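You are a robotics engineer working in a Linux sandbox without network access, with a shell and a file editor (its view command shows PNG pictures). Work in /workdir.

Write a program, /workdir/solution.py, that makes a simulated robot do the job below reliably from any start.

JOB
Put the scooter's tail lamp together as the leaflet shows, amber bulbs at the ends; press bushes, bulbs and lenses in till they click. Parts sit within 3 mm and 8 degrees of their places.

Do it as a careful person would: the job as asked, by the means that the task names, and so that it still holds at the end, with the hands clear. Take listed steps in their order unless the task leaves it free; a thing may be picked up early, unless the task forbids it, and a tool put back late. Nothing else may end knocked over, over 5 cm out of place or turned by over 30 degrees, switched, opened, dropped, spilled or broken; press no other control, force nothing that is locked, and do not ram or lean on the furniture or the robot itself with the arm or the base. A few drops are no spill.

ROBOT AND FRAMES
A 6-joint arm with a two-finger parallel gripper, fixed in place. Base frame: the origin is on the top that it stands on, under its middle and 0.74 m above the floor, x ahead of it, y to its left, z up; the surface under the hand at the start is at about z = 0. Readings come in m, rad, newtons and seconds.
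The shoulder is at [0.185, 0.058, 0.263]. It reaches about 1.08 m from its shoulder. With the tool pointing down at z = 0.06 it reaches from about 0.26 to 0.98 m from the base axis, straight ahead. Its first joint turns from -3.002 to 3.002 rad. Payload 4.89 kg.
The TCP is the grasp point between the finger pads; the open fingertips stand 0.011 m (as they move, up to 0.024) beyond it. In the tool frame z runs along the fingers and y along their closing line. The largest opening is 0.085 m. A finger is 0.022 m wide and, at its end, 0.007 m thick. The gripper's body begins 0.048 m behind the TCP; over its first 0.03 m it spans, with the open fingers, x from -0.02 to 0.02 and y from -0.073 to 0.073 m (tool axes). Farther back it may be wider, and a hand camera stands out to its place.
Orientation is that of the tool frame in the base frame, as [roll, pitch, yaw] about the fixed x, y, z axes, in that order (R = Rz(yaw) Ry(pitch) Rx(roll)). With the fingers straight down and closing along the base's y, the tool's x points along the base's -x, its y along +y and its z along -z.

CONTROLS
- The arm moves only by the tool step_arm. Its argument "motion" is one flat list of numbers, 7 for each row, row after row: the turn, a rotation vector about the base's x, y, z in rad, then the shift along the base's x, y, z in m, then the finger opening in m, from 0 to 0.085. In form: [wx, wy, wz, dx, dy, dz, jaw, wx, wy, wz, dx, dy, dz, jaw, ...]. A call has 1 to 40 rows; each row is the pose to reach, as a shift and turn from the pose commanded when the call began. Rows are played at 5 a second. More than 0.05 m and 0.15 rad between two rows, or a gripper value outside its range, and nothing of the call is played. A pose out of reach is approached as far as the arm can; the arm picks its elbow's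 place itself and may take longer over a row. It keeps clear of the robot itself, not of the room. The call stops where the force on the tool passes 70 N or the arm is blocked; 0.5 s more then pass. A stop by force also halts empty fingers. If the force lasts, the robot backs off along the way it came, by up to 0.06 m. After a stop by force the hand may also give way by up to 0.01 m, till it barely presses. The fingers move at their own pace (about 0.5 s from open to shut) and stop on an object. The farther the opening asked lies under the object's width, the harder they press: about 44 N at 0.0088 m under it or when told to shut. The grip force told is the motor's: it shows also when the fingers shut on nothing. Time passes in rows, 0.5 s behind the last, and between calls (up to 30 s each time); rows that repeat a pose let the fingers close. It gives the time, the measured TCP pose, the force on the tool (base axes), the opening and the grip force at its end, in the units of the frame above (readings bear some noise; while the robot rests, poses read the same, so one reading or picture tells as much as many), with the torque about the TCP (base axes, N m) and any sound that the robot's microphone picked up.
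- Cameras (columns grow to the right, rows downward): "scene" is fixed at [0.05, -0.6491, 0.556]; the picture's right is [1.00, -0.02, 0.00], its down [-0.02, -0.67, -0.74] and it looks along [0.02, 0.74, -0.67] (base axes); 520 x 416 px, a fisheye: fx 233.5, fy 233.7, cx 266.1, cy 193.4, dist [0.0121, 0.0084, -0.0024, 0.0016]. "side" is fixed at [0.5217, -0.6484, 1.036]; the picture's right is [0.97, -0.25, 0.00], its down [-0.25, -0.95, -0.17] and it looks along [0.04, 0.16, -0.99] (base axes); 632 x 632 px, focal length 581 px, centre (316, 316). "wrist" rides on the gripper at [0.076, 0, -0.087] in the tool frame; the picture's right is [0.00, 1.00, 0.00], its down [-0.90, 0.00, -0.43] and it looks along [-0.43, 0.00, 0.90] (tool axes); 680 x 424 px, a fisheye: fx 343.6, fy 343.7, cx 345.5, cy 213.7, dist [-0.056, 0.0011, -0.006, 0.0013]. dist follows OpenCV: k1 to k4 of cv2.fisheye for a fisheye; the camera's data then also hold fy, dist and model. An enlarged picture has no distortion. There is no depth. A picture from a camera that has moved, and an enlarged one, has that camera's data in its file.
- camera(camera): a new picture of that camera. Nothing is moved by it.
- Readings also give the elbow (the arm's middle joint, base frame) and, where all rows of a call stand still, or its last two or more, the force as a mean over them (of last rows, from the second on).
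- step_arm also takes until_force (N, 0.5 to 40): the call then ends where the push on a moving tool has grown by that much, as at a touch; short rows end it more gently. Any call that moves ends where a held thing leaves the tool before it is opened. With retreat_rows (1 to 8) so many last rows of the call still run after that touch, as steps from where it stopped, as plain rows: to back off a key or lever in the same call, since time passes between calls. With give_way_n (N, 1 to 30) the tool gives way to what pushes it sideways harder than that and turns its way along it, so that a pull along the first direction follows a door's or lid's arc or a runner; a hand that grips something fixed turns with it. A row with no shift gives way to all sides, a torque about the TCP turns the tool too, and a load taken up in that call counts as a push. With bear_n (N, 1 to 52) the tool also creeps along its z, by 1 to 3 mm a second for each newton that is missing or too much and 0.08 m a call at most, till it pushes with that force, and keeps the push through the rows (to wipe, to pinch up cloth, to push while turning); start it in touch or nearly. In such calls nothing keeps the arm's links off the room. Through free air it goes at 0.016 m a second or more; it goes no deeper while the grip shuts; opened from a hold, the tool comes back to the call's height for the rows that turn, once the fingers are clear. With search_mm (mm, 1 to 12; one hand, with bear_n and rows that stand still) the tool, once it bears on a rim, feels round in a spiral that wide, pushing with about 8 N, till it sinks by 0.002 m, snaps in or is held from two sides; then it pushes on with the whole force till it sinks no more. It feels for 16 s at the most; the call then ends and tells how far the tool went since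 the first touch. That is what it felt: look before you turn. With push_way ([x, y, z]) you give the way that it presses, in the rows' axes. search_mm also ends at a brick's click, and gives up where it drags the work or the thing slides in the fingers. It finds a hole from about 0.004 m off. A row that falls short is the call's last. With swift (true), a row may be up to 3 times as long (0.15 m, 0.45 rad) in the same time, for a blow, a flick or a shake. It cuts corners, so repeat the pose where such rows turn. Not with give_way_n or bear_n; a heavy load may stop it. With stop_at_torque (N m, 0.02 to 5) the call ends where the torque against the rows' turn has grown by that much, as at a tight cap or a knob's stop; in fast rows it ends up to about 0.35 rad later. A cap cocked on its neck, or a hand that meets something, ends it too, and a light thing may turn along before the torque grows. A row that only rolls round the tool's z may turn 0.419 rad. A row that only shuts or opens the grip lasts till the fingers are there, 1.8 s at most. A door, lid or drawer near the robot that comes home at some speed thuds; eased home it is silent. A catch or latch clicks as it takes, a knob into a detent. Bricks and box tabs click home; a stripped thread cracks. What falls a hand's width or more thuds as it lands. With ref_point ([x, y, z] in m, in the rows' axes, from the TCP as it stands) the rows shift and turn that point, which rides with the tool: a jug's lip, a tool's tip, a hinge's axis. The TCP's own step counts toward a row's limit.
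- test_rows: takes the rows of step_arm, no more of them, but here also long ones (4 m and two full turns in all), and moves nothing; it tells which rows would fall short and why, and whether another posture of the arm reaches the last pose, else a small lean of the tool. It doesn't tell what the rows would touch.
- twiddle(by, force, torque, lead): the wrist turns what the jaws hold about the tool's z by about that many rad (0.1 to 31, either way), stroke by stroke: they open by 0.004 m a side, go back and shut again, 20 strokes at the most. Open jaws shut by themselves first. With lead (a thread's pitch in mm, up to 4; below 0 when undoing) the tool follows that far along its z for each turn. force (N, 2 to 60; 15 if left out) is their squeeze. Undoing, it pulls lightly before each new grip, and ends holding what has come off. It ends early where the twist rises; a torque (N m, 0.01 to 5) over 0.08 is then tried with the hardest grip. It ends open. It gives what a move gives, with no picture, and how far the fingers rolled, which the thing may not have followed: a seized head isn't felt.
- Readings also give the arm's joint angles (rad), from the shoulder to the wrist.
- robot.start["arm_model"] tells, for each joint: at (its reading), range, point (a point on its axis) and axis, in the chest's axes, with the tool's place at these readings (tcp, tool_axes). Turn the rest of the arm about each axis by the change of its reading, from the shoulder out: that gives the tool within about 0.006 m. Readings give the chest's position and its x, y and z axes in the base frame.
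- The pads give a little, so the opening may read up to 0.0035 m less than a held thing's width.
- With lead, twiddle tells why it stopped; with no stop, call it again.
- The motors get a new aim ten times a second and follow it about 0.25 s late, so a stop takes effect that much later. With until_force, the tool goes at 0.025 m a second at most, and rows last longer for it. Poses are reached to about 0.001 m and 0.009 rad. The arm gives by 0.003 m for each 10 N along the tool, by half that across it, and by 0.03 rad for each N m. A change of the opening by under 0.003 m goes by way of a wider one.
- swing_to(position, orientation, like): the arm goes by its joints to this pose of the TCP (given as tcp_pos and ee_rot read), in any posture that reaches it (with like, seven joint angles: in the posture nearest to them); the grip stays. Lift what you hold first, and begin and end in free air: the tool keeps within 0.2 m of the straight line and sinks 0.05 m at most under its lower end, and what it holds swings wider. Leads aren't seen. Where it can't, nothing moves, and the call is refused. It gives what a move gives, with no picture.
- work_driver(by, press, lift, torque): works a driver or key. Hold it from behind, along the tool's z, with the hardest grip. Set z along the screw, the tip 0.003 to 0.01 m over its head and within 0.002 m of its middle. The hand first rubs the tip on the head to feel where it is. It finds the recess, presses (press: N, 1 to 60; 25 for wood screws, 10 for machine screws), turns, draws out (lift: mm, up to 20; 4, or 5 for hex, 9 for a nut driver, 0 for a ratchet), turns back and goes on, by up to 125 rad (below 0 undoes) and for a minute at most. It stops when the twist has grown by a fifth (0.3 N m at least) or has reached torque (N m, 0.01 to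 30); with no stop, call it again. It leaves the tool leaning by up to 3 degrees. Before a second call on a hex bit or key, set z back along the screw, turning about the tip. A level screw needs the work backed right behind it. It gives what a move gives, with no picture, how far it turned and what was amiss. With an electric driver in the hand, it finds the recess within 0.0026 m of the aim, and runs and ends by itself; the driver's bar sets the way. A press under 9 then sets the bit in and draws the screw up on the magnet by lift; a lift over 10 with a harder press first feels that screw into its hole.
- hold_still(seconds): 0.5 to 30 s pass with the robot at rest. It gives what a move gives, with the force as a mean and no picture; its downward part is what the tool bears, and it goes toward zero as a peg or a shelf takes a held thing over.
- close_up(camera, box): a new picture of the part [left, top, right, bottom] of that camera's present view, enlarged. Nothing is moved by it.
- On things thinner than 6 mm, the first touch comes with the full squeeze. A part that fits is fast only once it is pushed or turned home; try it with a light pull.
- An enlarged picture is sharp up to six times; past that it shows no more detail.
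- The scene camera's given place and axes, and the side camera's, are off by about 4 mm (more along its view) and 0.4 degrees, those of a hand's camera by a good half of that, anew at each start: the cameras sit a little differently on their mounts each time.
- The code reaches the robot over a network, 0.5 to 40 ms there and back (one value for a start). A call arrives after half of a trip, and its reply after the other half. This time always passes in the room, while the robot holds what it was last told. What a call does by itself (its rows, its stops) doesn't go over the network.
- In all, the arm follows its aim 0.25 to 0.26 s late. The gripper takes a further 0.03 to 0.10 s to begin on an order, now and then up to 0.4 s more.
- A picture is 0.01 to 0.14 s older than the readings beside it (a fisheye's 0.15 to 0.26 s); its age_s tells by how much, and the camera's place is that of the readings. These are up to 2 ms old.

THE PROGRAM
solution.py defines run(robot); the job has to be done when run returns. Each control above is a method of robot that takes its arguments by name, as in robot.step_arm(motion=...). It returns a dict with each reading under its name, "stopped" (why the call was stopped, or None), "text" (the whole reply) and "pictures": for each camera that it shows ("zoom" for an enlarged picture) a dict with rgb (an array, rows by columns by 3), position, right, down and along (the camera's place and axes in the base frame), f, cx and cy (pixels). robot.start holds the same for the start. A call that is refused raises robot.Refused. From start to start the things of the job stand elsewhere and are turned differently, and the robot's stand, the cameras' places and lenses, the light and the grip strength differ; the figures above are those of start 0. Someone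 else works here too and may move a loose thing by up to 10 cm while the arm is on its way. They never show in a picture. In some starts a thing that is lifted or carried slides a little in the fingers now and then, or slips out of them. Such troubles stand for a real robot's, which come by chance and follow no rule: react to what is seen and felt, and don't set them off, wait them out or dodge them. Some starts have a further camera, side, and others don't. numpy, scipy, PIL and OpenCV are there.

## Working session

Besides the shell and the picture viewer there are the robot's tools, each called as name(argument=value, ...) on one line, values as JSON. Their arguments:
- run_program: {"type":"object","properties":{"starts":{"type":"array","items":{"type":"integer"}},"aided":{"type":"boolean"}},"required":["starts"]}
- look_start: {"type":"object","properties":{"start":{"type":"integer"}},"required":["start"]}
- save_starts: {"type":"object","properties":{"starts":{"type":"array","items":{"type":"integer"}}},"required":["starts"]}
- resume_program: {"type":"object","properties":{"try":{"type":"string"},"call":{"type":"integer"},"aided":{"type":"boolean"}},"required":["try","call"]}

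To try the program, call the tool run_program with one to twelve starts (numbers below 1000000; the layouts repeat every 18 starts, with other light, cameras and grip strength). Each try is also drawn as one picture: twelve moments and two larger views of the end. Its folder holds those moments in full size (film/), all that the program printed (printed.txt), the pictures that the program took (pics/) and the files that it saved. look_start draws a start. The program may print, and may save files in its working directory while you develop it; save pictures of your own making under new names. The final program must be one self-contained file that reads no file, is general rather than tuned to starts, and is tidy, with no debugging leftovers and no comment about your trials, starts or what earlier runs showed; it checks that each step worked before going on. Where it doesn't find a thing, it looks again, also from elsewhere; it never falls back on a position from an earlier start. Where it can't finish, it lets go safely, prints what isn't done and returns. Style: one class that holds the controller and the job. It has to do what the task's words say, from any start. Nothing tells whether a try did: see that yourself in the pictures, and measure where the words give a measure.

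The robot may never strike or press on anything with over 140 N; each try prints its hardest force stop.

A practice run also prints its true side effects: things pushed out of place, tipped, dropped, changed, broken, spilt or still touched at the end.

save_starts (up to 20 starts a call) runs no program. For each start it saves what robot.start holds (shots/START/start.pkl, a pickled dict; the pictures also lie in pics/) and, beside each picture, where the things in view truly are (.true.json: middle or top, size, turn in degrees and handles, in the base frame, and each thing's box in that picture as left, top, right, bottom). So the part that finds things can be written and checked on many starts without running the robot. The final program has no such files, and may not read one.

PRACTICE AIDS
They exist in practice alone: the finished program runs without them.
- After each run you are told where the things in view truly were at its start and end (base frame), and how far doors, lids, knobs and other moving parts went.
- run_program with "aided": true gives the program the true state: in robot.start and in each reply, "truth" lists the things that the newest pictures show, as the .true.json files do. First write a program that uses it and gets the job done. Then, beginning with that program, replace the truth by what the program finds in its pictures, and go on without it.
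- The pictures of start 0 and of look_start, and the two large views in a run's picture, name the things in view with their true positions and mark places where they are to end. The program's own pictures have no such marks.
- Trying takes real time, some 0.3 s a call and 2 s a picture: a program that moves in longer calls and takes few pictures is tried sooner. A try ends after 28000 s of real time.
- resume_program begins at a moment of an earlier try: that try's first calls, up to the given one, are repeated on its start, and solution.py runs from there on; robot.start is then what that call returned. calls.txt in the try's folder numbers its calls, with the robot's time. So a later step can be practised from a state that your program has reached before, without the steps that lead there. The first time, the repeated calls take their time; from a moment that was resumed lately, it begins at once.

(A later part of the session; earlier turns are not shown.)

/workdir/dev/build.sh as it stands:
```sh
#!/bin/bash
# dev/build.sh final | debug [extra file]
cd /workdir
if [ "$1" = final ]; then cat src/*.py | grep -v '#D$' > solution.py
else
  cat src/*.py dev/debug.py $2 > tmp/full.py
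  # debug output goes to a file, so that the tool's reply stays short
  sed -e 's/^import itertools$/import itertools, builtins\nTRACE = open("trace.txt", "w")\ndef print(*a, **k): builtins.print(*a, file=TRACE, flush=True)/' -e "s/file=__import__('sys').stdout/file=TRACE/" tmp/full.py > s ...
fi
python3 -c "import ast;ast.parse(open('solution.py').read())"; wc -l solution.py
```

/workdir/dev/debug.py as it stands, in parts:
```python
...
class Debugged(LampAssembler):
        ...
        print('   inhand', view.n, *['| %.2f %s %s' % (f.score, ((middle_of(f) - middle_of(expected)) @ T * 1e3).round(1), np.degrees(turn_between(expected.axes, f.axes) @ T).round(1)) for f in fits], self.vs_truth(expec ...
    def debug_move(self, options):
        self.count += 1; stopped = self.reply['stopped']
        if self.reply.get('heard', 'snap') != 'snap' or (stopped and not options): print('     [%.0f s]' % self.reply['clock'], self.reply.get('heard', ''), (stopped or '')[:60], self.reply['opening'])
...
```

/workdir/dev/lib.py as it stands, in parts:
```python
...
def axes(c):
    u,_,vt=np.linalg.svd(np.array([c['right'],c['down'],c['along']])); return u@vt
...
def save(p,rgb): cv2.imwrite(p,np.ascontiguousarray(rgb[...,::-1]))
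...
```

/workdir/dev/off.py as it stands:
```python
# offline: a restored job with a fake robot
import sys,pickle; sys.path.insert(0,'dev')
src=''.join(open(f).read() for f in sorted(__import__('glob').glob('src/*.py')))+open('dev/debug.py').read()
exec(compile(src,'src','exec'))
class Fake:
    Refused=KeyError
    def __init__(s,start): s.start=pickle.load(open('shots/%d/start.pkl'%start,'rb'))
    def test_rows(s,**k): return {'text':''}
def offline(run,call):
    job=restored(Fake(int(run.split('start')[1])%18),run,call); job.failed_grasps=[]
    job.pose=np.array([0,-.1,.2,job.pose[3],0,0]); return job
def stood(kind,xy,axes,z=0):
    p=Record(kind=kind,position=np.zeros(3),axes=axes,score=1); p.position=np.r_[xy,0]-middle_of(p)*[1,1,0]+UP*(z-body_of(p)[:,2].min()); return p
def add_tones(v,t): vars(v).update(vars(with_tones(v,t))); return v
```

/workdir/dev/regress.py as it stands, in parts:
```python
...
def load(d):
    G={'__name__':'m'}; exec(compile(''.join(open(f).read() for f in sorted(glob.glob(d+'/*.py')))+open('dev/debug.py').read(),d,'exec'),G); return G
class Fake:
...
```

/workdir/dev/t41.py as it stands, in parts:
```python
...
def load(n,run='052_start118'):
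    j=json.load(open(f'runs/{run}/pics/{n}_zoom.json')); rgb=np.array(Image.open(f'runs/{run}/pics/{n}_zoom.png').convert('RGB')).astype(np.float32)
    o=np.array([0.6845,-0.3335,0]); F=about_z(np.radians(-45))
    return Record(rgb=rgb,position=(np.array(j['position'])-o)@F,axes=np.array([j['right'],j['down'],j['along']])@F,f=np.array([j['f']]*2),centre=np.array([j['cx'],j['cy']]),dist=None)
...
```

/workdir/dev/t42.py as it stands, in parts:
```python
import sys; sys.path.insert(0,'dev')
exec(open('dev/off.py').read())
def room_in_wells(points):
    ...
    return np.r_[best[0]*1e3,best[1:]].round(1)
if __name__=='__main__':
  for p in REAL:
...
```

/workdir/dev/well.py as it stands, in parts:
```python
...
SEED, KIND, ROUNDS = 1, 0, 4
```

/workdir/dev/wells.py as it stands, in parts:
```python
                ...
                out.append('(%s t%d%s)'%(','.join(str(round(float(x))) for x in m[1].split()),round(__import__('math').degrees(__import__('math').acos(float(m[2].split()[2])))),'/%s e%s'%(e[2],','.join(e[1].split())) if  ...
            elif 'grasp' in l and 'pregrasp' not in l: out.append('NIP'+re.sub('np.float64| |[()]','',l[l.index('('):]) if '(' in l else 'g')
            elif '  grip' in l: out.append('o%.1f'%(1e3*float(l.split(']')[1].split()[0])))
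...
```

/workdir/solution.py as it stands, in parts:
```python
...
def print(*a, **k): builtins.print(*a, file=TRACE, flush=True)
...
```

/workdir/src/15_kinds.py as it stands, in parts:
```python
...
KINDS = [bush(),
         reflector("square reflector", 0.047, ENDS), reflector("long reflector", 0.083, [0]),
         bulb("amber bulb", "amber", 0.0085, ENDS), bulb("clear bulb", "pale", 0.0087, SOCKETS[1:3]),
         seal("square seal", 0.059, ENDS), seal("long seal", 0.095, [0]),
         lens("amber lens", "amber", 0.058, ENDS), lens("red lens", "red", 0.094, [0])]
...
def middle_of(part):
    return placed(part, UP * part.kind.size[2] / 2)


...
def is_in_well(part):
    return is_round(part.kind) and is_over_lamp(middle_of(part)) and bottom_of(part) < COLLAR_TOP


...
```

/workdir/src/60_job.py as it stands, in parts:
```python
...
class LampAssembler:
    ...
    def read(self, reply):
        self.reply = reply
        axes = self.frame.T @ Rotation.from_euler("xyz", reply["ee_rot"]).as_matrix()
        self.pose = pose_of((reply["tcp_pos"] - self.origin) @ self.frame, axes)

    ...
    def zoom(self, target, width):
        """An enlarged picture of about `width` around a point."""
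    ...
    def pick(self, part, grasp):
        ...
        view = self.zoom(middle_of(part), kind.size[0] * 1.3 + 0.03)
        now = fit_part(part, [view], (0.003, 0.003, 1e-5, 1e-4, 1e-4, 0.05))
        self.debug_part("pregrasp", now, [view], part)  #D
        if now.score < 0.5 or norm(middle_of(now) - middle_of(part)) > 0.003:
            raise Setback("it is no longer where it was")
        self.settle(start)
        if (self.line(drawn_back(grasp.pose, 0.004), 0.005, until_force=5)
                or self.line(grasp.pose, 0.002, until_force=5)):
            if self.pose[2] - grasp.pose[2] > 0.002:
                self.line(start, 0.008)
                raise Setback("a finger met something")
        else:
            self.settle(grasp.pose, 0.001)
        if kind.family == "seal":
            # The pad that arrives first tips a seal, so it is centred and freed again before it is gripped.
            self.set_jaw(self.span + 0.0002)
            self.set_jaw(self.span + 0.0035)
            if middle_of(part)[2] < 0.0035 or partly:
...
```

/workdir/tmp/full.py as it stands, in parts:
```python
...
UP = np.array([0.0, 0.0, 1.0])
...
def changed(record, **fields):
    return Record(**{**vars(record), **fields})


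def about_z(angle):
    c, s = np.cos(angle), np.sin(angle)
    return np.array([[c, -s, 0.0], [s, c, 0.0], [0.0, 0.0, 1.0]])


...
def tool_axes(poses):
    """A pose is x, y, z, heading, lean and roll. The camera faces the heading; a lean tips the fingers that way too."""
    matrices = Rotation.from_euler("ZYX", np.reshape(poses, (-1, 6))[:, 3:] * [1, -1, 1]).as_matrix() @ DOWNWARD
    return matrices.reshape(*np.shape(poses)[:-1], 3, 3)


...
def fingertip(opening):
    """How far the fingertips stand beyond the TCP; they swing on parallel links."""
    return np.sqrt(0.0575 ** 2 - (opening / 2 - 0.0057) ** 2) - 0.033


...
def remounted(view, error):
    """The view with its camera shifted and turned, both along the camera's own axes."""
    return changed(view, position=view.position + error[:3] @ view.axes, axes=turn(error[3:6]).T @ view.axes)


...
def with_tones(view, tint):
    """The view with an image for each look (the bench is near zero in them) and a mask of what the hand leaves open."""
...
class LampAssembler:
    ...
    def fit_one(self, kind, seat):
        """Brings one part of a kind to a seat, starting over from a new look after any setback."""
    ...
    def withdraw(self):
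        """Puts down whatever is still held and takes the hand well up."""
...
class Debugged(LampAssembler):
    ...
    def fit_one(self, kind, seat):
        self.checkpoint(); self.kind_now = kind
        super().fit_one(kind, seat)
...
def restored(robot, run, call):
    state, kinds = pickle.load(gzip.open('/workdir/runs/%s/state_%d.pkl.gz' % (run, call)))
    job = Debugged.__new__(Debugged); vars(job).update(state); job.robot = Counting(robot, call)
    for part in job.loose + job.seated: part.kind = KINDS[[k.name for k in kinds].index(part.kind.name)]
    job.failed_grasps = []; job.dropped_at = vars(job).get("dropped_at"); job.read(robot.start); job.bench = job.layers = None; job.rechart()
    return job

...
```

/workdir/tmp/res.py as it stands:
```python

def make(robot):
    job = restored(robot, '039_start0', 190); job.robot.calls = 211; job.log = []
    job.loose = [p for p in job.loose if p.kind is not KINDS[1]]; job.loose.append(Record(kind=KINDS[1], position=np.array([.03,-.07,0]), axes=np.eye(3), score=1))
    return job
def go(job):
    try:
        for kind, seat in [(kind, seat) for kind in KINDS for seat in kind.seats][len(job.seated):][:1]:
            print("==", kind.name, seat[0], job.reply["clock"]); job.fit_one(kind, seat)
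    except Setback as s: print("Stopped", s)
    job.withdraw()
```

run_program(starts=[0,1,2,4,5], aided=true)

```text
start 0: the program ran to its end; ended at 797 s after 657 calls; force stops 0; side effects: none; picture: runs/054_start0/film.png
truly, at the start (base frame, m): square reflector middle [0.46, -0.466, 0.012], turned -14.0 degrees; square grey seal middle [0.505, -0.056, 0.011], turned -14.0 degrees; long reflector middle [0.393, -0.214, 0.012], turned -109.0 degrees; long grey seal middle [0.68, -0.22, 0.011], turned -36.0 degrees; square reflector middle [0.351, -0.344, 0.012], turned 4.0 degrees; square grey seal middle [0.554, -0.138, 0.011], turned -43.0 degrees; amber lens middle [0.683, -0.668, 0.014], turned -165.0 degrees; amber flasher bulb middle [0.496, -0.203, 0.017], turned -151.0 degrees; red lens middle [0.739, -0.507, 0.014], turned -34.0 degrees; clear stop bulb middle [0.625, -0.426, 0.017], turned -146.0 degrees; clear stop bulb middle [0.443, -0.293, 0.017], turned -49.0 degrees; amber lens middle [0.562, -0.583, 0.014], turned -76.0 degrees; amber flasher bulb middle [0.542, -0.429, 0.023], turned -49.0 degrees; blue mounting bush middle [0.806, -0.317, 0.009], turned 121.0 degrees; blue mounting bush middle [0.822, -0.498, 0.009], turned -174.0 degrees; bulb holder block middle [0.526, -0.41, 0.009], turned -49.0 degrees
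truly, at the end (base frame, m): square reflector middle [0.46, -0.466, 0.012], turned -14.0 degrees; square grey seal middle [0.505, -0.056, 0.011], turned -14.0 degrees; long reflector middle [0.393, -0.214, 0.012], turned -109.0 degrees; long grey seal middle [0.68, -0.22, 0.011], turned -36.0 degrees; square reflector middle [0.351, -0.344, 0.012], turned 4.0 degrees; square grey seal middle [0.554, -0.138, 0.011], turned -43.0 degrees; amber lens middle [0.683, -0.668, 0.014], turned -165.0 degrees; amber flasher bulb middle [0.496, -0.203, 0.017], turned -151.0 degrees; red lens middle [0.739, -0.507, 0.014], turned -34.0 degrees; clear stop bulb middle [0.625, -0.426, 0.017], turned -146.0 degrees; clear stop bulb middle [0.443, -0.293, 0.017], turned -49.0 degrees; amber lens middle [0.583, -0.643, 0.014], turned -78.0 degrees; amber flasher bulb middle [0.542, -0.429, 0.023], turned -49.0 degrees; blue mounting bush middle [0.657, -0.578, 0.009], turned -136.0 degrees; blue mounting bush middle [0.629, -0.364, 0.029], turned -77.0 degrees; bulb holder block middle [0.526, -0.41, 0.009], turned -49.0 degrees

start 1: the program ran to its end; ended at 714 s after 570 calls; force stops 0; side effects: none; picture: runs/054_start1/film.png
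truly, at the start (base frame, m): square reflector middle [0.287, -0.229, 0.012], turned -104.0 degrees; square grey seal middle [0.526, -0.081, 0.011], turned -73.0 degrees; long reflector middle [0.456, -0.192, 0.012], turned 137.0 degrees; long grey seal middle [0.708, -0.246, 0.011], turned -50.0 degrees; square reflector middle [0.431, -0.273, 0.012], turned 120.0 degrees; square grey seal middle [0.608, -0.171, 0.011], turned -45.0 degrees; amber lens middle [0.635, -0.632, 0.014], turned -48.0 degrees; amber flasher bulb middle [0.537, -0.458, 0.017], turned 155.0 degrees; red lens middle [0.806, -0.517, 0.014], turned -49.0 degrees; clear stop bulb middle [0.691, -0.534, 0.017], turned 61.0 degrees; clear stop bulb middle [0.449, -0.389, 0.017], turned 162.0 degrees; amber lens middle [0.757, -0.599, 0.014], turned -16.0 degrees; amber flasher bulb middle [0.658, -0.573, 0.017], turned -76.0 degrees; blue mounting bush middle [0.864, -0.486, 0.009], turned -35.0 degrees; blue mounting bush middle [0.596, -0.526, 0.009], turned 79.0 degrees; bulb holder block middle [0.579, -0.44, 0.009], turned -45.0 degrees
truly, at the end (base frame, m): square reflector middle [0.287, -0.229, 0.012], turned -104.0 degrees; square grey seal middle [0.526, -0.081, 0.011], turned -73.0 degrees; long reflector middle [0.456, -0.192, 0.012], turned 137.0 degrees; long grey seal middle [0.708, -0.246, 0.011], turned -50.0 degrees; square reflector middle [0.431, -0.273, 0.012], turned 120.0 degrees; square grey seal middle [0.608, -0.171, 0.011], turned -45.0 degrees; amber lens middle [0.635, -0.632, 0.014], turned -48.0 degrees; amber flasher bulb middle [0.537, -0.458, 0.017], turned 155.0 degrees; red lens middle [0.806, -0.517, 0.014], turned -49.0 degrees; clear stop bulb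 middle [0.691, -0.534, 0.017], turned 61.0 degrees; clear stop bulb middle [0.449, -0.389, 0.017], turned 162.0 degrees; amber lens middle [0.757, -0.599, 0.014], turned -16.0 degrees; amber flasher bulb middle [0.658, -0.573, 0.017], turned -76.0 degrees; blue mounting bush middle [0.589, -0.296, 0.028], turned 31.0 degrees; blue mounting bush middle [0.588, -0.327, 0.029], turned 122.0 degrees; seal rest middle [0.608, -0.171, 0.005], turned -45.0 degrees

start 2: the program ran to its end; ended at 1128 s after 836 calls; force stops 0; side effects: none; picture: runs/054_start2/film.png
truly, at the start (base frame, m): square reflector middle [0.47, -0.273, 0.012], turned 45.0 degrees; square grey seal middle [0.544, -0.074, 0.011], turned -63.0 degrees; long reflector middle [0.389, -0.46, 0.012], turned -133.0 degrees; long grey seal middle [0.751, -0.229, 0.011], turned -46.0 degrees; square reflector middle [0.369, -0.25, 0.012], turned 135.0 degrees; square grey seal middle [0.626, -0.149, 0.011], turned -16.0 degrees; amber lens middle [0.511, -0.476, 0.014], turned 59.0 degrees; amber flasher bulb middle [0.661, -0.418, 0.023], turned -48.0 degrees; red lens middle [0.897, -0.502, 0.014], turned -45.0 degrees; clear stop bulb middle [0.735, -0.555, 0.017], turned 151.0 degrees; clear stop bulb middle [0.558, -0.371, 0.017], turned 75.0 degrees; amber lens middle [0.737, -0.638, 0.014], turned 128.0 degrees; amber flasher bulb middle [0.694, -0.455, 0.023], turned -48.0 degrees; blue mounting bush middle [0.806, -0.519, 0.009], turned -119.0 degrees; blue mounting bush middle [0.987, -0.443, 0.009], turned -66.0 degrees; black pickup middle [0.472, 0.02, 0.014], turned -37.0 degrees
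truly, at the end (base frame, m): square reflector middle [0.47, -0.273, 0.012], turned 45.0 degrees; square grey seal middle [0.544, -0.074, 0.011], turned -63.0 degrees; long reflector middle [0.389, -0.46, 0.012], turned -133.0 degrees; long grey seal middle [0.751, -0.229, 0.011], turned -46.0 degrees; square reflector middle [0.369, -0.25, 0.012], turned 135.0 degrees; square grey seal middle [0.626, -0.149, 0.011], turned -16.0 degrees; amber lens middle [0.511, -0.476, 0.014], turned 59.0 degrees; amber flasher bulb middle [0.661, -0.418, 0.023], turned -48.0 degrees; red lens middle [0.897, -0.502, 0.014], turned -45.0 degrees; clear stop bulb middle [0.735, -0.555, 0.017], turned 151.0 degrees; clear stop bulb middle [0.558, -0.371, 0.017], turned 75.0 degrees; amber lens middle [0.737, -0.638, 0.014], turned 128.0 degrees; amber flasher bulb middle [0.694, -0.455, 0.023], turned -48.0 degrees; blue mounting bush middle [0.671, -0.299, 0.028], turned 99.0 degrees; blue mounting bush middle [0.725, -0.391, 0.029], turned -123.0 degrees; bulb holder block middle [0.677, -0.436, 0.009], turned -48.0 degrees

start 4: the program ran to its end; ended at 515 s after 435 calls; force stops 0; side effects: none; picture: runs/054_start4/film.png
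truly, at the start (base frame, m): square reflector middle [0.452, -0.371, 0.012], turned -29.0 degrees; square grey seal middle [0.518, -0.106, 0.011], turned -76.0 degrees; long reflector middle [0.424, -0.239, 0.012], turned 95.0 degrees; long grey seal middle [0.699, -0.254, 0.011], turned -42.0 degrees; square reflector middle [0.634, 0.029, 0.012], turned 77.0 degrees; square grey seal middle [0.633, -0.183, 0.011], turned -47.0 degrees; amber lens middle [0.693, -0.542, 0.014], turned 53.0 degrees; amber flasher bulb middle [0.583, -0.417, 0.023], turned -50.0 degrees; red lens middle [0.813, -0.484, 0.014], turned -139.0 degrees; clear stop bulb middle [0.452, -0.553, 0.017], turned 58.0 degrees; clear stop bulb middle [0.506, -0.478, 0.017], turned -141.0 degrees; amber lens middle [0.756, -0.634, 0.014], turned -66.0 degrees; amber flasher bulb middle [0.548, -0.46, 0.017], turned -130.0 degrees; blue mounting bush middle [0.758, -0.317, 0.009], turned 41.0 degrees; blue mounting bush middle [0.81, -0.321, 0.009], turned 137.0 degrees; bulb holder block middle [0.599, -0.436, 0.009], turned -50.0 degrees
truly, at the end (base frame, m): square reflector middle [0.452, -0.371, 0.012], turned -29.0 degrees; square grey seal middle [0.518, -0.106, 0.011], turned -76.0 degrees; long reflector middle [0.424, -0.239, 0.012], turned 95.0 degrees; long grey seal middle [0.699, -0.254, 0.011], turned -42.0 degrees; square reflector middle [0.634, 0.029, 0.012], turned 77.0 degrees; square grey seal middle [0.633, -0.183, 0.011], turned -47.0 degrees; amber lens middle [0.693, -0.542, 0.014], turned 53.0 degrees; amber flasher bulb middle [0.583, -0.417, 0.023], turned -50.0 degrees; red lens middle [0.813, -0.484, 0.014], turned -139.0 degrees; clear stop bulb middle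 [0.452, -0.553, 0.017], turned 58.0 degrees; clear stop bulb middle [0.506, -0.478, 0.017], turned -141.0 degrees; amber lens middle [0.756, -0.634, 0.014], turned -66.0 degrees; amber flasher bulb middle [0.548, -0.46, 0.017], turned -130.0 degrees; blue mounting bush middle [0.758, -0.317, 0.009], turned 41.0 degrees; blue mounting bush middle [0.569, -0.544, 0.009], turned -169.0 degrees; bulb holder block middle [0.599, -0.436, 0.009], turned -50.0 degrees

start 5: the program ran to its end; ended at 441 s after 400 calls; force stops 0; side effects: none; picture: runs/054_start5/film.png
truly, at the start (base frame, m): square reflector middle [0.509, -0.384, 0.012], turned 32.0 degrees; square grey seal middle [0.623, -0.106, 0.011], turned -28.0 degrees; long reflector middle [0.576, -0.256, 0.012], turned 35.0 degrees; long grey seal middle [0.825, -0.246, 0.011], turned -45.0 degrees; square reflector middle [0.418, -0.421, 0.012], turned -112.0 degrees; square grey seal middle [0.697, -0.15, 0.011], turned -47.0 degrees; amber lens middle [0.589, -0.485, 0.014], turned -131.0 degrees; amber flasher bulb middle [0.67, -0.384, 0.023], turned -59.0 degrees; red lens middle [0.878, -0.479, 0.014], turned -129.0 degrees; clear stop bulb middle [0.654, -0.536, 0.017], turned -71.0 degrees; clear stop bulb middle [0.596, -0.321, 0.017], turned -11.0 degrees; amber lens middle [0.846, -0.667, 0.014], turned 108.0 degrees; amber flasher bulb middle [0.696, -0.426, 0.023], turned -59.0 degrees; blue mounting bush middle [0.855, -0.427, 0.009], turned 44.0 degrees; blue mounting bush middle [0.929, -0.331, 0.009], turned 18.0 degrees; red pole washer middle [0.426, -0.11, 0.019], turned -45.0 degrees
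truly, at the end (base frame, m): square reflector middle [0.509, -0.384, 0.012], turned 32.0 degrees; square grey seal middle [0.623, -0.106, 0.011], turned -28.0 degrees; long reflector middle [0.529, -0.299, 0.012], turned 38.0 degrees; long grey seal middle [0.825, -0.246, 0.011], turned -45.0 degrees; square reflector middle [0.418, -0.421, 0.012], turned -112.0 degrees; square grey seal middle [0.697, -0.15, 0.011], turned -47.0 degrees; amber lens middle [0.589, -0.485, 0.014], turned -131.0 degrees; amber flasher bulb middle [0.67, -0.384, 0.023], turned -59.0 degrees; red lens middle [0.878, -0.479, 0.014], turned -129.0 degrees; clear stop bulb middle [0.654, -0.536, 0.017], turned -71.0 degrees; clear stop bulb middle [0.596, -0.321, 0.017], turned -11.0 degrees; amber lens middle [0.846, -0.667, 0.014], turned 108.0 degrees; amber flasher bulb middle [0.696, -0.426, 0.023], turned -59.0 degrees; blue mounting bush middle [0.481, -0.273, 0.009], turned 105.0 degrees; blue mounting bush middle [0.755, -0.355, 0.029], turned 59.0 degrees; red pole washer middle [0.426, -0.11, 0.019], turned -45.0 degrees
```

```bash
cd /workdir; python3 dev/wells.py 054 520
```

```text
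054_start0  0 (5,7,29 t0/0 e-0.1,-0.,-0.) NIP2.0,0.05,36.9 o18.2 down (201,-138,9 t0/0 e-0.8,0.7,-0.1) OUT
054_start0  1 (-91,14,29 t78/90 e-0.5,-0.1,-0.2) NIP0.6,0.14,25.9 <a finger met s> (-91,14,29 t80/90 e-0.5,-0.,-0.1) NIP1.0,0.62,21.9 <a finger met s> none (-91,14,29 t90/90 e-0.2,0.1,-0.) NIP1.2,0.75,33.2 <a finger met s> none (-91,14,29 t90/90 e-0.2,0.1,-0.) NIP1.1,0.75,33.2 <a finger met s> (-91,14,29 t90/90 e-0.4,0.1,-0.) NIP1.3,1.27,38.9 o12.0 <it slipped out> (-92,14,29 t78/90 e-0.4,0.3,-0.2) NIP0.9,0.43,23.8 <a finger met s> (-92,14,29 t90/90 e-0.1,0.4,-0.) NIP1.5,1.3,40.1 o10.7 down (-104,-247,9 t90/90 e-0.2,-0.1,-0.1) O
054_start0  2 none none none none (33,-9,29 t62/61 e-0.4,0.1,0.5) NIP1.2,1.43,23.6 <a finger met s> none (33,-9,29 t55/61 e-0.1,-0.1,1.1) NIP1.9,1.48,37.6 o6.2 <it slipped out> (34,-8,29 t62/59 e-0.7,-0.3,0.5) NIP0.8,0.98,38.1 <it is no longe> none (34,-7,29 t61/59 e-0.6,0.1,0.5) NIP1.2,1.45,35.2 <it is no longe> none (34,-7,29 t61/59 e-0.7,0.1,0.5) NIP1.3,1.99,39.1 o6.5 <it slipped out> none (34,-8,29 t52/58 e-0.8,-0.2,1.4) NIP0.6,1.19,30.2 o14.3 <it slipped out> (34,-8,29 t54/61 e-0.,0.4,1.2) NIP0.6,1.56,38.4 o7.7 <it slipped 
054_start0  3 (92,12,30 t99/90 e0.2,-0.1,1.1) NIP2.3,1.96,39.7 o7.9 <it slipped out> (30,-10,29 t90/90 e-1.5,0.4,-0.) NIP1.2,1.12,22.0 <a finger met s> (30,-11,29 t90/90 e-1.3,0.1,-0.) NIP1.5,1.69,39.1 <it is no longe> (30,-11,29 t90/90 e-1.1,0.2,-0.1) NIP0.6,0.74,22.0 <a finger met s> (30,-11,29 t90/90 e-0.9,-0.2,-0.) NIP1.2,2.03,36.4 o10.5 <it slipped out> (91,12,29 t83/90 e-0.4,0.2,-0.1) NIP1.0,0.24,38.4 o9.7 down (204,-141,9 t90/90 e-0.5,0.2,-0.) OUT
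054_start1  0 (-91,13,30 t20/28 e-0.,1.,0.2) NIP1.1,1.1,38.2 o14.0 <it slipped out> (-92,11,29 t55/61 e0.4,0.4,1.2) NIP0.9,1.34,34.1 o14.7 <it slipped out> none none none (74,-148,9 t0/0 e0.4,0.6,0.1) OUT
054_start1  1 (29,-14,29 t0/0 e0.2,-0.2,0.1) NIP1.2,1.13,35.6 <a finger met s> (29,-14,29 t0/0 e0.8,-0.2,0.1) NIP1.1,1.1,37.6 <a finger met s> (30,-14,29 t0/0 e1.,-0.2,0.1) NIP1.3,1.13,35.9 o16.4 down (102,120,9 t0/0 e0.3,0.5,0.1) OUT
054_start1  2 none (-92,11,29 t62/61 e0.,0.6,0.6) NIP1.4,1.66,35.4 o15.8 <it slipped out> (-93,12,29 t55/61 e0.3,0.4,1.2) NIP1.1,1.31,37.1 <a finger met s> (-93,12,29 t61/61 e0.5,0.2,0.7) NIP1.3,1.76,35.7 <it is no longe> (-73,-14,30 t40/44 e0.6,0.1,1.1) NIP1.4,0.74,27.0 <a finger met s> (-73,-14,30 t39/44 e0.6,0.2,1.1) NIP1.4,0.7,27.1 <a finger met s> (-93,12,28 t66/61 e0.3,0.4,0.4) NIP1.3,1.77,36.4 o10.6 <it slipped out> (-92,12,29 t57/61 e0.8,0.4,1.) NIP1.7,1.67,38.4 <it is no longe> (-73,-14,30 t40/44 e0.5,0.,1.1) NIP1.0,0.8
054_start2  0 none none none (291,136,9 t0/0 e-1.,0.2,0.2) OUT
054_start2  1 none (69,-12,30 t97/90 e-0.2,0.4,1.2) NIP0.5,1.16,37.2 o6.7 <it slipped out> (69,-10,30 t99/90 e-0.4,0.2,1.4) NIP0.8,1.28,37.5 <it is no longe> none none none (69,-11,30 t97/90 e-0.4,-0.1,1.2) NIP0.1,1.55,35.9 <it is no longe> none none (69,-10,30 t96/90 e-0.4,0.1,1.1) NIP0.0,1.55,35.8 o5.9 <it slipped out> (69,-11,30 t99/90 e0.1,0.5,1.3) NIP0.7,1.88,36.5 o5.7 <it slipped out> (69,-11,30 t99/90 e0.3,0.3,1.4) NIP0.7,1.91,36.5 <it is no longe> none none none none (69,-12,30 t97/90 e0.5,-0.2,1.1) NIP0.5,0.84,37.1 o7.5
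054_start4  0 (-5,-14,29 t180/180 e-0.2,-0.3,-1.) NIP3.0,0.09,37.0 o10.4 down (66,-179,9 t90/90 e-0.1,-0.4,-0.7) OUT
054_start4  1 (40,8,50 t91/90 e-0.7,0.9,-0.2) g o17.1 down (-170,2,9 t91/90 e-0.1,0.6,-0.6) OUT
054_start4  2 (4,6,29 t90/90 e0.,0.3,-0.7) NIP1.0,0.23,25.0 <a finger met s> (5,6,29 t90/90 e0.3,0.3,-0.7) NIP1.0,0.16,24.9 <a finger met s> (4,5,29 t90/90 e0.1,0.1,-0.7) NIP1.2,0.27,24.4 <a finger met s> (4,5,29 t90/90 e0.2,0.2,-0.7) NIP1.2,0.33,33.4 <a finger met s> (4,6,29 t90/90 e0.2,0.4,-0.7) NIP0.9,0.34,35.4 o17.6 down (81,-179,9 t0/0 e0.,0.3,-0.7) OUT
054_start4  3 (-4,-5,32 t0/0 e-1.2,-0.4,2.6) NIP3.3,0.06,37.3 o14.8 <it slipped out> (-4,-4,32 t0/0 e-0.7,-0.4,2.) NIP2.9,0.09,37.1 o16.8 <it slipped out> (-5,-2,32 t0/0 e-0.5,0.2,1.9) NIP3.7,0.01,35.6 o17.7 <it slipped out> (-4,-13,29 t180/180 e0.1,0.5,-1.) NIP3.0,0.01,37.0 o10.2 down (66,-180,9 t90/90 e-0.5,0.5,-0.7) OUT
054_start5  0 none (12,-15,29 t180/180 e-1.2,-0.7,-0.5) NIP2.8,0.11,37.0 <it is no longe> (137,5,9 t91/90 e-0.1,-0.4,-0.2) OUT
054_start5  1 none none (-4,-11,29 t82/90 e-0.6,-1.4,-0.3) NIP1.3,0.16,37.7 o10.4 down (-237,-151,9 t90/90 e-0.5,-0.3,-0.2) OUT
054_start5  2 -----151.     9. ] z [ 0.5   0.87 -0.  ] [0.8  0.89]  err [-0.3 -0.2 -0.2] tilt 90
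   pregrasp [68] [-237.  -151.2    9. ] z [ 0.5   0.87 -0.  ] [0.86] moved [-0.5 -0.2 -0. ] err [-0.8 -0.4 -0.2] tilt 90

054_start5  3 ----[-0.5 -0.4 -0.2] tilt 90
   pregrasp [86] [-237.3 -151.4    9. ] z [ 0.5   0.87 -0.  ] [0.87] moved [-0.7 -0.2 -0. ] err [-1.1 -0.6 -0.2] tilt 90
CPU 83 s, 219 moves, 87 pictures ['344172', '266896']
```

```bash
cd /workdir; grep -n "round\|(call\|grasp \|met" runs/054_start4/trace.txt | sed 's/np.float64//g' | cut -c1-150 | sed -n 1,40p; ls runs/054_start*/state* | tr '\n' ' '; python3 - <<'E'
def sub(f,a,b,n=1):
    s=open(f).read(); assert s.count(a)==n,(f,a,s.count(a)); open(f,'w').write(s.replace(a,b))
sub('src/60_job.py','''            if self.pose[2] - grasp.pose[2] > 0.002:
''','''            self.debug_met(part, grasp)  #D
            if self.pose[2] - grasp.pose[2] > 0.002:
''')
sub('dev/debug.py','''    def debug_move(''','''    def debug_met(self, part, grasp):
        T = tool_axes(self.pose); tip = self.pose[:3] + T[:, 2] * fingertip(self.jaw)
        print('   met: off', ((self.pose - grasp.pose)[:3] * 1e3).round(1), 'turn', (self.pose - grasp.pose)[3:].round(3), 'tip', (tip * 1e3).round(1), 'F', (self.reply['wrist_force'] @ self.frame @ T).round(1), 'M', (self.reply['wrist_torque'] @ self.frame @ T).round(3), 'open', self.reply['opening'], round(self.jaw, 4))
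        if is_in_well(part): self.zoom(middle_of(part), 0.09)
    def debug_move(''')
E
```

```text
3:== round 0
5:   pregrasp [29] [ 80.1 146.2   9. ] z [0. 0. 1.] [0.9] moved [-0.2 -0.5  0. ] err [-0.4 -0.8 -0.7] tilt 0
8:   (call 95)
10:  grasp RIM [-0.005 -0.019  0.059  4.712 -0.5    0.   ] 0.014 0.34 ((3.0), (0.09), (37.0))
11:   pregrasp [32] [ -4.8 -13.5  28.7] z [ 0. -0. -1.] [0.96] moved [0.3 0.6 0. ] err [ 0.1  0.3 -1. ] tilt 180
19:== round 1
21:   pregrasp [38] [  65.8 -179.3    9. ] z [ 0.86 -0.51 -0.  ] [0.89] moved [ 0.2 -0.   0. ] err [-0.  -0.4 -0.7] tilt 90
24:   (call 151)
26:  grasp  [ 0.044  0.008  0.071  0.015 -0.     0.   ] 0.03 4.88 
27:   pregrasp [41] [40.   7.8 49.5] z [ 1.    0.01 -0.01] [0.88] moved [ 0.3 -0.3  0. ] err [-0.4  0.6 -0.2] tilt 90
35:== round 2
37:   pregrasp [47] [-170.6    1.5    9.1] z [ 1.    0.01 -0.01] [0.83] moved [-0.2  0.1  0. ] err [-0.2  0.6 -0.6] tilt 90
40:   (call 208)
42:  grasp  [0.019 0.001 0.049 6.021 0.    0.   ] 0.022 0.94 ((1.0), (0.23), (25.0))
43:   pregrasp [50] [ 4.5  5.7 29. ] z [ 0.92 -0.38  0.  ] [0.88] moved [0.2 0.2 0. ] err [ 0.2  0.5 -0.7] tilt 90
44:blue bush: a finger met something; trying again
46:  grasp  [ 0.006  0.004  0.049  0.    -0.25   0.   ] 0.024 0.96 ((1.0), (0.16), (24.9))
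47:   pregrasp [53] [ 4.5  5.8 29. ] z [ 0.93 -0.38 -0.  ] [0.87] moved [-0.1  0.4  0. ] err [ 0.2  0.6 -0.7] tilt 90
48:blue bush: a finger met something; trying again
50:  grasp  [-0.004  0.004  0.048  0.     0.25   0.   ] 0.024 0.98 ((1.2), (0.27), (24.4))
51:   pregrasp [56] [ 5.2  5.8 29. ] z [ 0.93 -0.38 -0.  ] [0.87] moved [0.8 0.4 0. ] err [ 0.9  0.5 -0.7] tilt 90
52:blue bush: a finger met something; trying again
54:  grasp  [0.003 0.006 0.055 5.89  0.5   0.   ] 0.022 1.16 ((1.2), (0.33), (33.4))
55:   pregrasp [59] [ 5.2  5.1 29. ] z [ 0.93 -0.38 -0.  ] [0.87] moved [ 0.7 -0.3  0. ] err [ 0.9 -0.1 -0.7] tilt 90
56:blue bush: a finger met something; trying again
58:  grasp  [ 0.02  -0.001  0.053  5.89  -0.75   0.   ] 0.022 1.35 ((0.9), (0.34), (35.4))
59:   pregrasp [62] [ 4.1  6.  29. ] z [ 0.92 -0.38 -0.  ] [0.82] moved [-0.5  0.4  0. ] err [-0.3  0.8 -0.7] tilt 90
67:== round 3
69:   pregrasp [68] [  81.6 -178.2    9. ] z [-0.  0.  1.] [0.98] moved [0.3 0.4 0. ] err [ 0.3  0.8 -0.7] tilt 0
72:   (call 340)
74:  grasp  [ 0.002 -0.001  0.062  0.654  0.     0.   ] 0.022 0.12 ((3.3), (0.06), (37.3))
75:   pregrasp [71] [-4.3 -6.  32.3] z [0. 0. 1.] [0.88] moved [-0.3 -0.9 -0. ] err [-1.5 -1.3  2.6] tilt 0
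79:  grasp  [-0.001 -0.003  0.061  0.393  0.25   0.   ] 0.022 0.22 ((2.9), (0.09), (37.1))
80:   pregrasp [74] [-5.5 -4.9 31.7] z [0. 0. 1.] [0.73] moved [-1.3 -0.5 -0. ] err [-2.  -0.9  2. ] tilt 0
85:  grasp  [ 0.    -0.002  0.06   0.     0.     0.   ] 0.022 0.06 ((3.7), (0.01), (35.6))
86:   pregrasp [77] [-5.2 -1.3 31.6] z [0. 0. 1.] [0.9] moved [-0.5  0.3 -0. ] err [-1.   0.5  1.9] tilt 0
92:  grasp RIM [-0.004 -0.018  0.059  4.843 -0.5    0.   ] 0.014 0.29 ((3.0), (0.01), (37.0))
93:   pregrasp [81] [ -4.5 -12.1  28.7] z [-0. -0. -1.] [0.96] moved [-0.3  0.6  0. ] err [-0.3  1.1 -1. ] tilt 180
runs/054_start0/state_151.pkl.gz runs/054_start0/state_319.pkl.gz runs/054_start0/state_534.pkl.gz runs/054_start0/state_95.pkl.gz runs/054_start1/state_186.pkl.gz runs/054_start1/state_281.pkl.gz runs/054_start1/state_96.pkl.gz runs/054_start2/state_108.pkl.gz runs/054_start2/state_163.pkl.gz runs/054_start4/state_151.pkl.gz runs/054_start4/state_208.pkl.gz runs/054_start4/state_340.pkl.gz runs/054_start4/state_95.pkl.gz runs/054_start5/state_102.pkl.gz runs/054_start5/state_147.pkl.gz 
```

```bash
cd /workdir; cat > dev/wres.sh <<'E'
#!/bin/bash
# dev/wres.sh RUN STATE KIND : go on from a staged drop
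cat dev/well.py > tmp/res.py; cat >> tmp/res.py <<F
def make(robot):
    job = restored(robot, '$1', $2); job.__class__ = Welling; job.log = []; job.staged = job.first = True; job.squeeze = None
    return job
def go(job):
    print('\n== round 0\n DROPPED')
    try: job.fit_one(KINDS[${3:-0}], (0, .3, 0))
    except Done: pass
    except Setback as s: print('GAVE UP', s)
    job.withdraw()
F
dev/build.sh debug tmp/res.py
E
chmod +x dev/wres.sh; dev/wres.sh 054_start4 208
```

```text
1944 solution.py
```

resume_program(try="054_start4", call=208, aided=true)

```text
start 4: the program ran to its end; ended at 468 s after 197 calls; force stops 0; side effects: none; picture: runs/055_start4/film.png
truly, at the start (base frame, m): square reflector middle [0.452, -0.371, 0.012], turned -29.0 degrees; square grey seal middle [0.518, -0.106, 0.011], turned -76.0 degrees; long reflector middle [0.424, -0.239, 0.012], turned 95.0 degrees; long grey seal middle [0.699, -0.254, 0.011], turned -42.0 degrees; square reflector middle [0.634, 0.029, 0.012], turned 77.0 degrees; square grey seal middle [0.633, -0.183, 0.011], turned -47.0 degrees; amber lens middle [0.693, -0.542, 0.014], turned 53.0 degrees; amber flasher bulb middle [0.583, -0.417, 0.023], turned -50.0 degrees; red lens middle [0.813, -0.484, 0.014], turned -139.0 degrees; clear stop bulb middle [0.452, -0.553, 0.017], turned 58.0 degrees; clear stop bulb middle [0.506, -0.478, 0.017], turned -141.0 degrees; amber lens middle [0.756, -0.634, 0.014], turned -66.0 degrees; amber flasher bulb middle [0.548, -0.46, 0.017], turned -130.0 degrees; blue mounting bush middle [0.758, -0.317, 0.009], turned 41.0 degrees; blue mounting bush middle [0.81, -0.321, 0.009], turned 137.0 degrees; bulb holder block middle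 [0.599, -0.436, 0.009], turned -50.0 degrees
truly, at the end (base frame, m): square reflector middle [0.452, -0.371, 0.012], turned -29.0 degrees; square grey seal middle [0.518, -0.106, 0.011], turned -76.0 degrees; long reflector middle [0.424, -0.239, 0.012], turned 95.0 degrees; long grey seal middle [0.699, -0.254, 0.011], turned -42.0 degrees; square reflector middle [0.634, 0.029, 0.012], turned 77.0 degrees; square grey seal middle [0.633, -0.183, 0.011], turned -47.0 degrees; amber lens middle [0.693, -0.542, 0.014], turned 53.0 degrees; amber flasher bulb middle [0.583, -0.417, 0.023], turned -50.0 degrees; red lens middle [0.813, -0.484, 0.014], turned -139.0 degrees; clear stop bulb middle [0.452, -0.553, 0.017], turned 58.0 degrees; clear stop bulb middle [0.506, -0.478, 0.017], turned -141.0 degrees; amber lens middle [0.756, -0.634, 0.014], turned -66.0 degrees; amber flasher bulb middle [0.548, -0.46, 0.017], turned -130.0 degrees; blue mounting bush middle [0.758, -0.317, 0.009], turned 41.0 degrees; blue mounting bush middle [0.581, -0.553, 0.009], turned 28.0 degrees; bulb holder block middle [0.599, -0.436, 0.009], turned -50.0 degrees
```

```bash
cd /workdir; d=$(ls -d runs/055*); grep "grasp \|met:\|grip" $d/trace.txt | grep -v pregrasp | sed 's/np.float64//g' | cut -c1-190; ls $d/pics/*.png | tr '\n' ' '
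```

```text
  grasp  [0.002 0.004 0.049 0.    0.    0.   ] 0.024 0.78 ((1.2), (0.15), (25.0))
   met: off [0.3 0.3 9.6] turn [-0.002 -0.005  0.006] tip [ 2.6  4.2 34.7] F [ 0.1 -1.2 -0.5] M [ 0.036 -0.021 -0.03 ] open 0.0237 0.0239
  grasp  [ 0.011  0.004  0.049  0.    -0.5    0.   ] 0.024 0.96 ((1.2), (0.19), (27.4))
   met: off [ 1.2  0.2 11.2] turn [ 0.003 -0.004 -0.004] tip [ 0.2  3.9 38.8] F [ 1.1  0.4 -0.4] M [-0.025 -0.    -0.014] open 0.0247 0.0239
  grasp  [0.013 0.002 0.053 6.021 0.25  0.   ] 0.022 1.13 ((1.0), (0.3), (28.9))
   met: off [-0.4  0.5  7.4] turn [-6.282  0.    -0.002] tip [18.8  1.1 36.4] F [ 0.3 -0.  -0.4] M [-0.001 -0.014  0.011] open 0.0229 0.0224
  grasp  [0.019 0.001 0.049 2.88  0.    0.   ] 0.022 1.24 ((1.0), (0.23), (25.0))
   met: off [0.4 0.9 9. ] turn [ 0.01   0.005 -0.006] tip [19.   1.8 34.2] F [-0.  -0.4 -0.2] M [ 0.002  0.036 -0.02 ] open 0.023 0.0224
  grasp  [ 0.005  0.005  0.055  2.749 -0.5    0.   ] 0.022 1.14 ((1.2), (0.36), (33.5))
   met: off [-0.9 -0.3  4.9] turn [ 0.003  0.001 -0.001] tip [14.5  0.7 38.5] F [0.1 0.6 0.2] M [0.045 0.006 0.002] open 0.0217 0.022
  grasp  [ 0.006  0.005  0.054  0.524 -0.5    0.   ] 0.026 1.32 ((1.2), (0.41), (32.5))
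   met: off [0.3 0.3 5.6] turn [-0.001 -0.001  0.002] tip [-4.  -0.4 38.3] F [ 0.4 -0.3 -0.6] M [ 0.007 -0.005  0.027] open 0.0264 0.0262
  grasp  [0.002 0.006 0.053 5.89  0.75  0.   ] 0.022 1.29 ((1.1), (0.34), (35.6))
   met: off [-0.  -0.1  4.7] turn [-6.285 -0.001  0.006] tip [17.8 -0.  40.4] F [-0.9 -0.3 -0.9] M [-0.019  0.007  0.031] open 0.0218 0.022
  grasp  [ 0.019 -0.     0.047  5.89  -0.25   0.   ] 0.022 1.45 ((0.5), (0.02), (23.4))
   met: off [ 0.7 -0.3  9.8] turn [-6.284 -0.003  0.011] tip [14.4  1.8 33.4] F [ 0.7  0.3 -0.7] M [0.009 0.004 0.002] open 0.0225 0.022
  grasp  [ 0.02  -0.001  0.053  5.89  -0.75   0.   ] 0.022 1.22 ((1.1), (0.33), (35.4))
  grip [-0.7  0.2  0. ] 0.0174 5.5 held [-4.7  0.1 28.9]
runs/055_start4/pics/247_zoom.png runs/055_start4/pics/250_zoom.png runs/055_start4/pics/256_zoom.png runs/055_start4/pics/259_zoom.png runs/055_start4/pics/266_zoom.png runs/055_start4/pics/269_zoom.png runs/055_start4/pics/276_zoom.png runs/055_start4/pics/281_zoom.png runs/055_start4/pics/287_zoom.png runs/055_start4/pics/290_zoom.png runs/055_start4/pics/297_zoom.png runs/055_start4/pics/299_zoom.png runs/055_start4/pics/305_zoom.png runs/055_start4/pics/308_zoom.png runs/055_start4/pics/316_zoom.png runs/055_start4/pics/321_zoom.png runs/055_start4/pics/328_zoom.png runs/055_start4/pics/331_zoom.png runs/055_start4/pics/337_zoom.png runs/055_start4/pics/344_zoom.png runs/055_start4/pics/350_zoom.png runs/055_start4/pics/353_zoom.png runs/055_start4/pics/356_zoom.png runs/055_start4/pics/363_zoom.png runs/055_start4/pics/368_zoom.png runs/055_start4/pics/374_zoom.png runs/055_start4/pics/377_zoom.png runs/055_start4/pics/384_zoom.png runs/055_start4/pics/388_zoom.png runs/055_start4/pics/394_zoom.png runs/055_start4/pics/397_zoom.png runs/055_start4/pics/404_zoom.png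 runs/055_start4/pics/409_zoom.png runs/055_start4/pics/415_zoom.png runs/055_start4/pics/418_zoom.png runs/055_start4/pics/425_zoom.png runs/055_start4/pics/433_zoom.png runs/055_start4/pics/446_zoom.png runs/055_start4/pics/449_zoom.png 
```

```bash
cd /workdir; python3 - <<'E'
from PIL import Image
ns=[259,281,299,321,344,409]
W=Image.new('RGB',(1500,1000))
for k,n in enumerate(ns): W.paste(Image.open(f'runs/055_start4/pics/{n}_zoom.png').convert('RGB').resize((500,500)).point(lambda v:int(255*(v/255)**.6)),(500*(k%3),500*(k//3)))
W.save('tmp/v.png')
E
```

```text
(no output)
```

View /workdir/tmp/v.png

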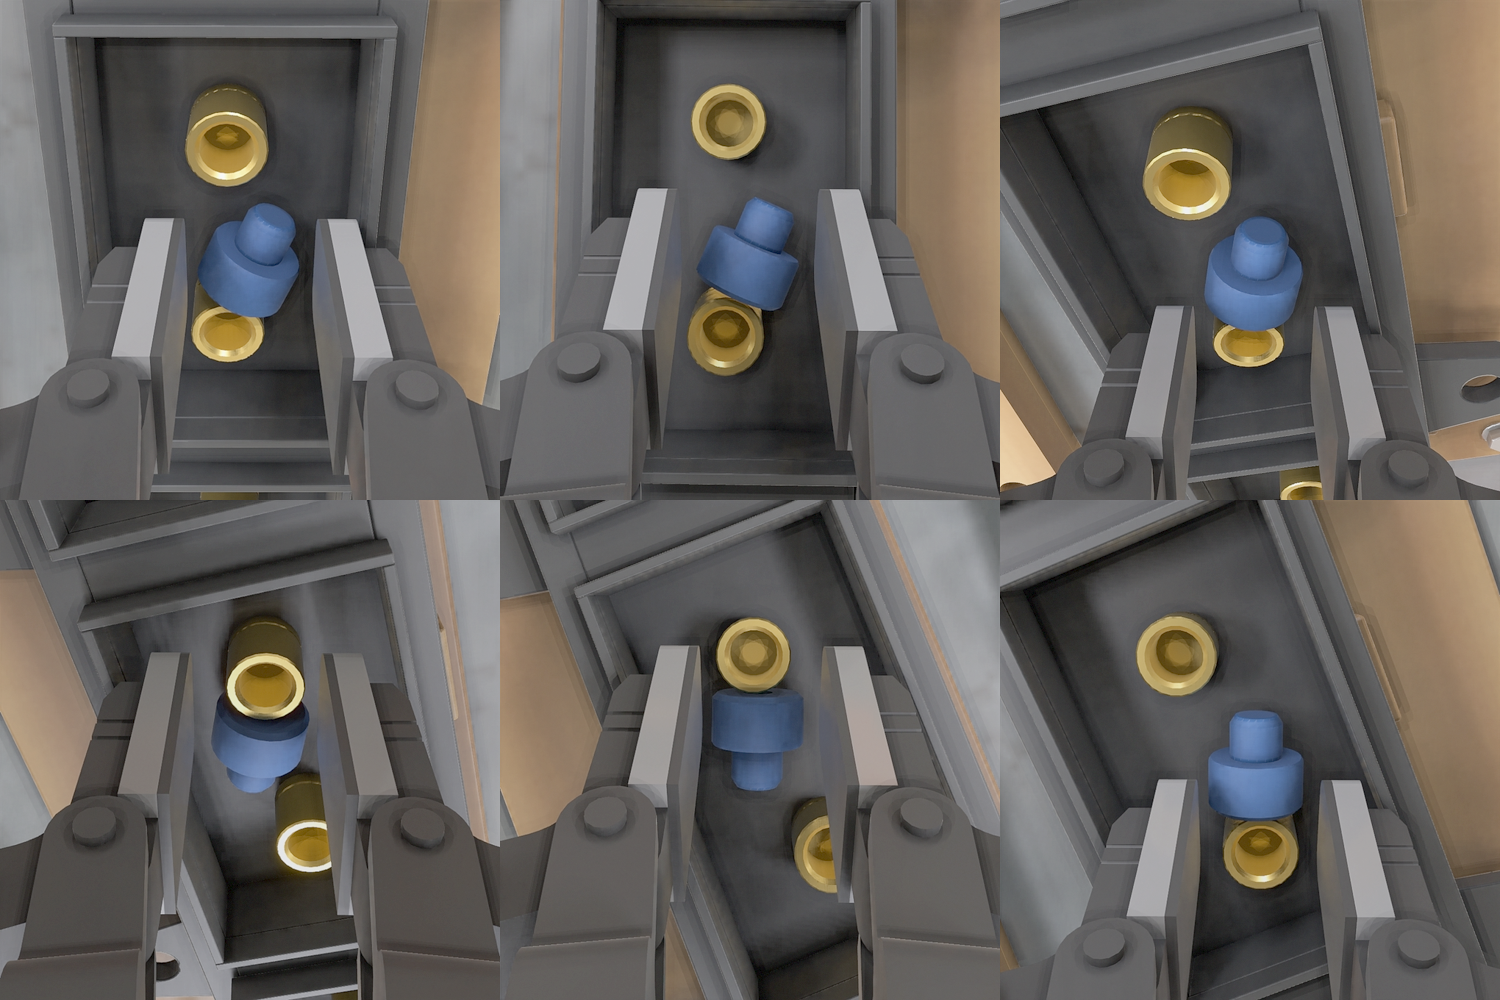

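```bash
cd /workdir; cat > dev/t44.py <<'E'
import sys; sys.path.insert(0,'dev')
exec(open('dev/off.py').read())
from PIL import Image
import glob
def views_of(run):
    L=pickle.load(open(f'runs/{run}/log.pkl','rb')); fs=sorted(f for f in glob.glob(f'runs/{run}/pics/*.png') if '/000_' not in f)
    F=about_z(L['yaw']); o=L['middle']; out=[]
    for e,f in zip(L['log'],fs[-len(L['log']):]):
        p=e['picture']; u,_,vt=np.linalg.svd(np.array([p['right'],p['down'],p['along']]))
        v=Record(file=f,position=(p['position']-o)@F,axes=u@vt@F,f=np.array([p['f'],p.get('fy',p['f'])]),centre=np.array([p['cx'],p['cy']]),dist=p.get('dist'),tcp=(e['tcp']-o)@F,tool=F.T@Rotation.from_euler('xyz',e['rot']).as_matrix(),opening=e['jaw'],tint=L['tint'],
                 truth=[dict(t,p=(np.array(t['centre'])-o)@F) for t in e['truth'] or []])
        out.append(remounted(v,L['error']))
    return out
def loaded(v): return with_tones(changed(v,rgb=np.array(Image.open(v.file).convert('RGB')).astype(np.float32)),v.tint)
if __name__=='__main__':
    v=[v for v in views_of('055_start4') if '259_' in v.file][0]
    def back(px,x):
        d=np.r_[(np.array(px)*680/500-v.centre)/v.f,1]@v.axes@v.tool; c=(v.position-v.tcp)@v.tool
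        p=c+d*(x-c[0])/d[0]; return (round((abs(p[1])-v.opening/2)*1e3,1), round((fingertip(v.opening)-p[2])*1e3,1))
    for name,px,xs in (('pad tip outer',(146,219),[.011]),('pad tip inner',(185,219),[.011]),('pad top outer',(112,355),[.011]),('R pad tip outer',(358,220),[.011]),('holder',(113,248),[.011,.0085,.0067,.005]),('R holder',(390,248),[.011,.0085,.0067,.005]),('holder mid',(95,286),[.011,.0085,.0067]),('R mid',(408,287),[.011,.0085,.0067]),('holder up',(70,365),[.0067]),('R up',(432,365),[.0067])):
        print(name,[back(px,x) for x in xs])
    Image.open(v.file).convert('RGB').crop((60,260,620,560)).resize((1400,750),Image.BICUBIC).point(lambda v:int(255*(v/255)**.6)).save('tmp/v.png')
E
OMP_NUM_THREADS=1 python3 dev/t44.py | sed 's/np.float64//g'
```

```text
pad tip outer [((6.6), (3.0))]
pad tip inner [((-0.2), (2.9))]
pad top outer [((6.7), (36.5))]
R pad tip outer [((6.7), (2.8))]
holder [((10.8), (11.9)), ((11.6), (8.3)), ((12.2), (5.7)), ((12.8), (3.2))]
R holder [((10.8), (11.3)), ((11.7), (7.6)), ((12.3), (5.0)), ((13.0), (2.5))]
holder mid [((11.8), (21.9)), ((12.6), (18.7)), ((13.3), (16.3))]
R mid [((11.7), (21.5)), ((12.6), (18.3)), ((13.3), (15.9))]
holder up [((13.3), (33.9))]
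R up [((13.0), (33.3))]
```

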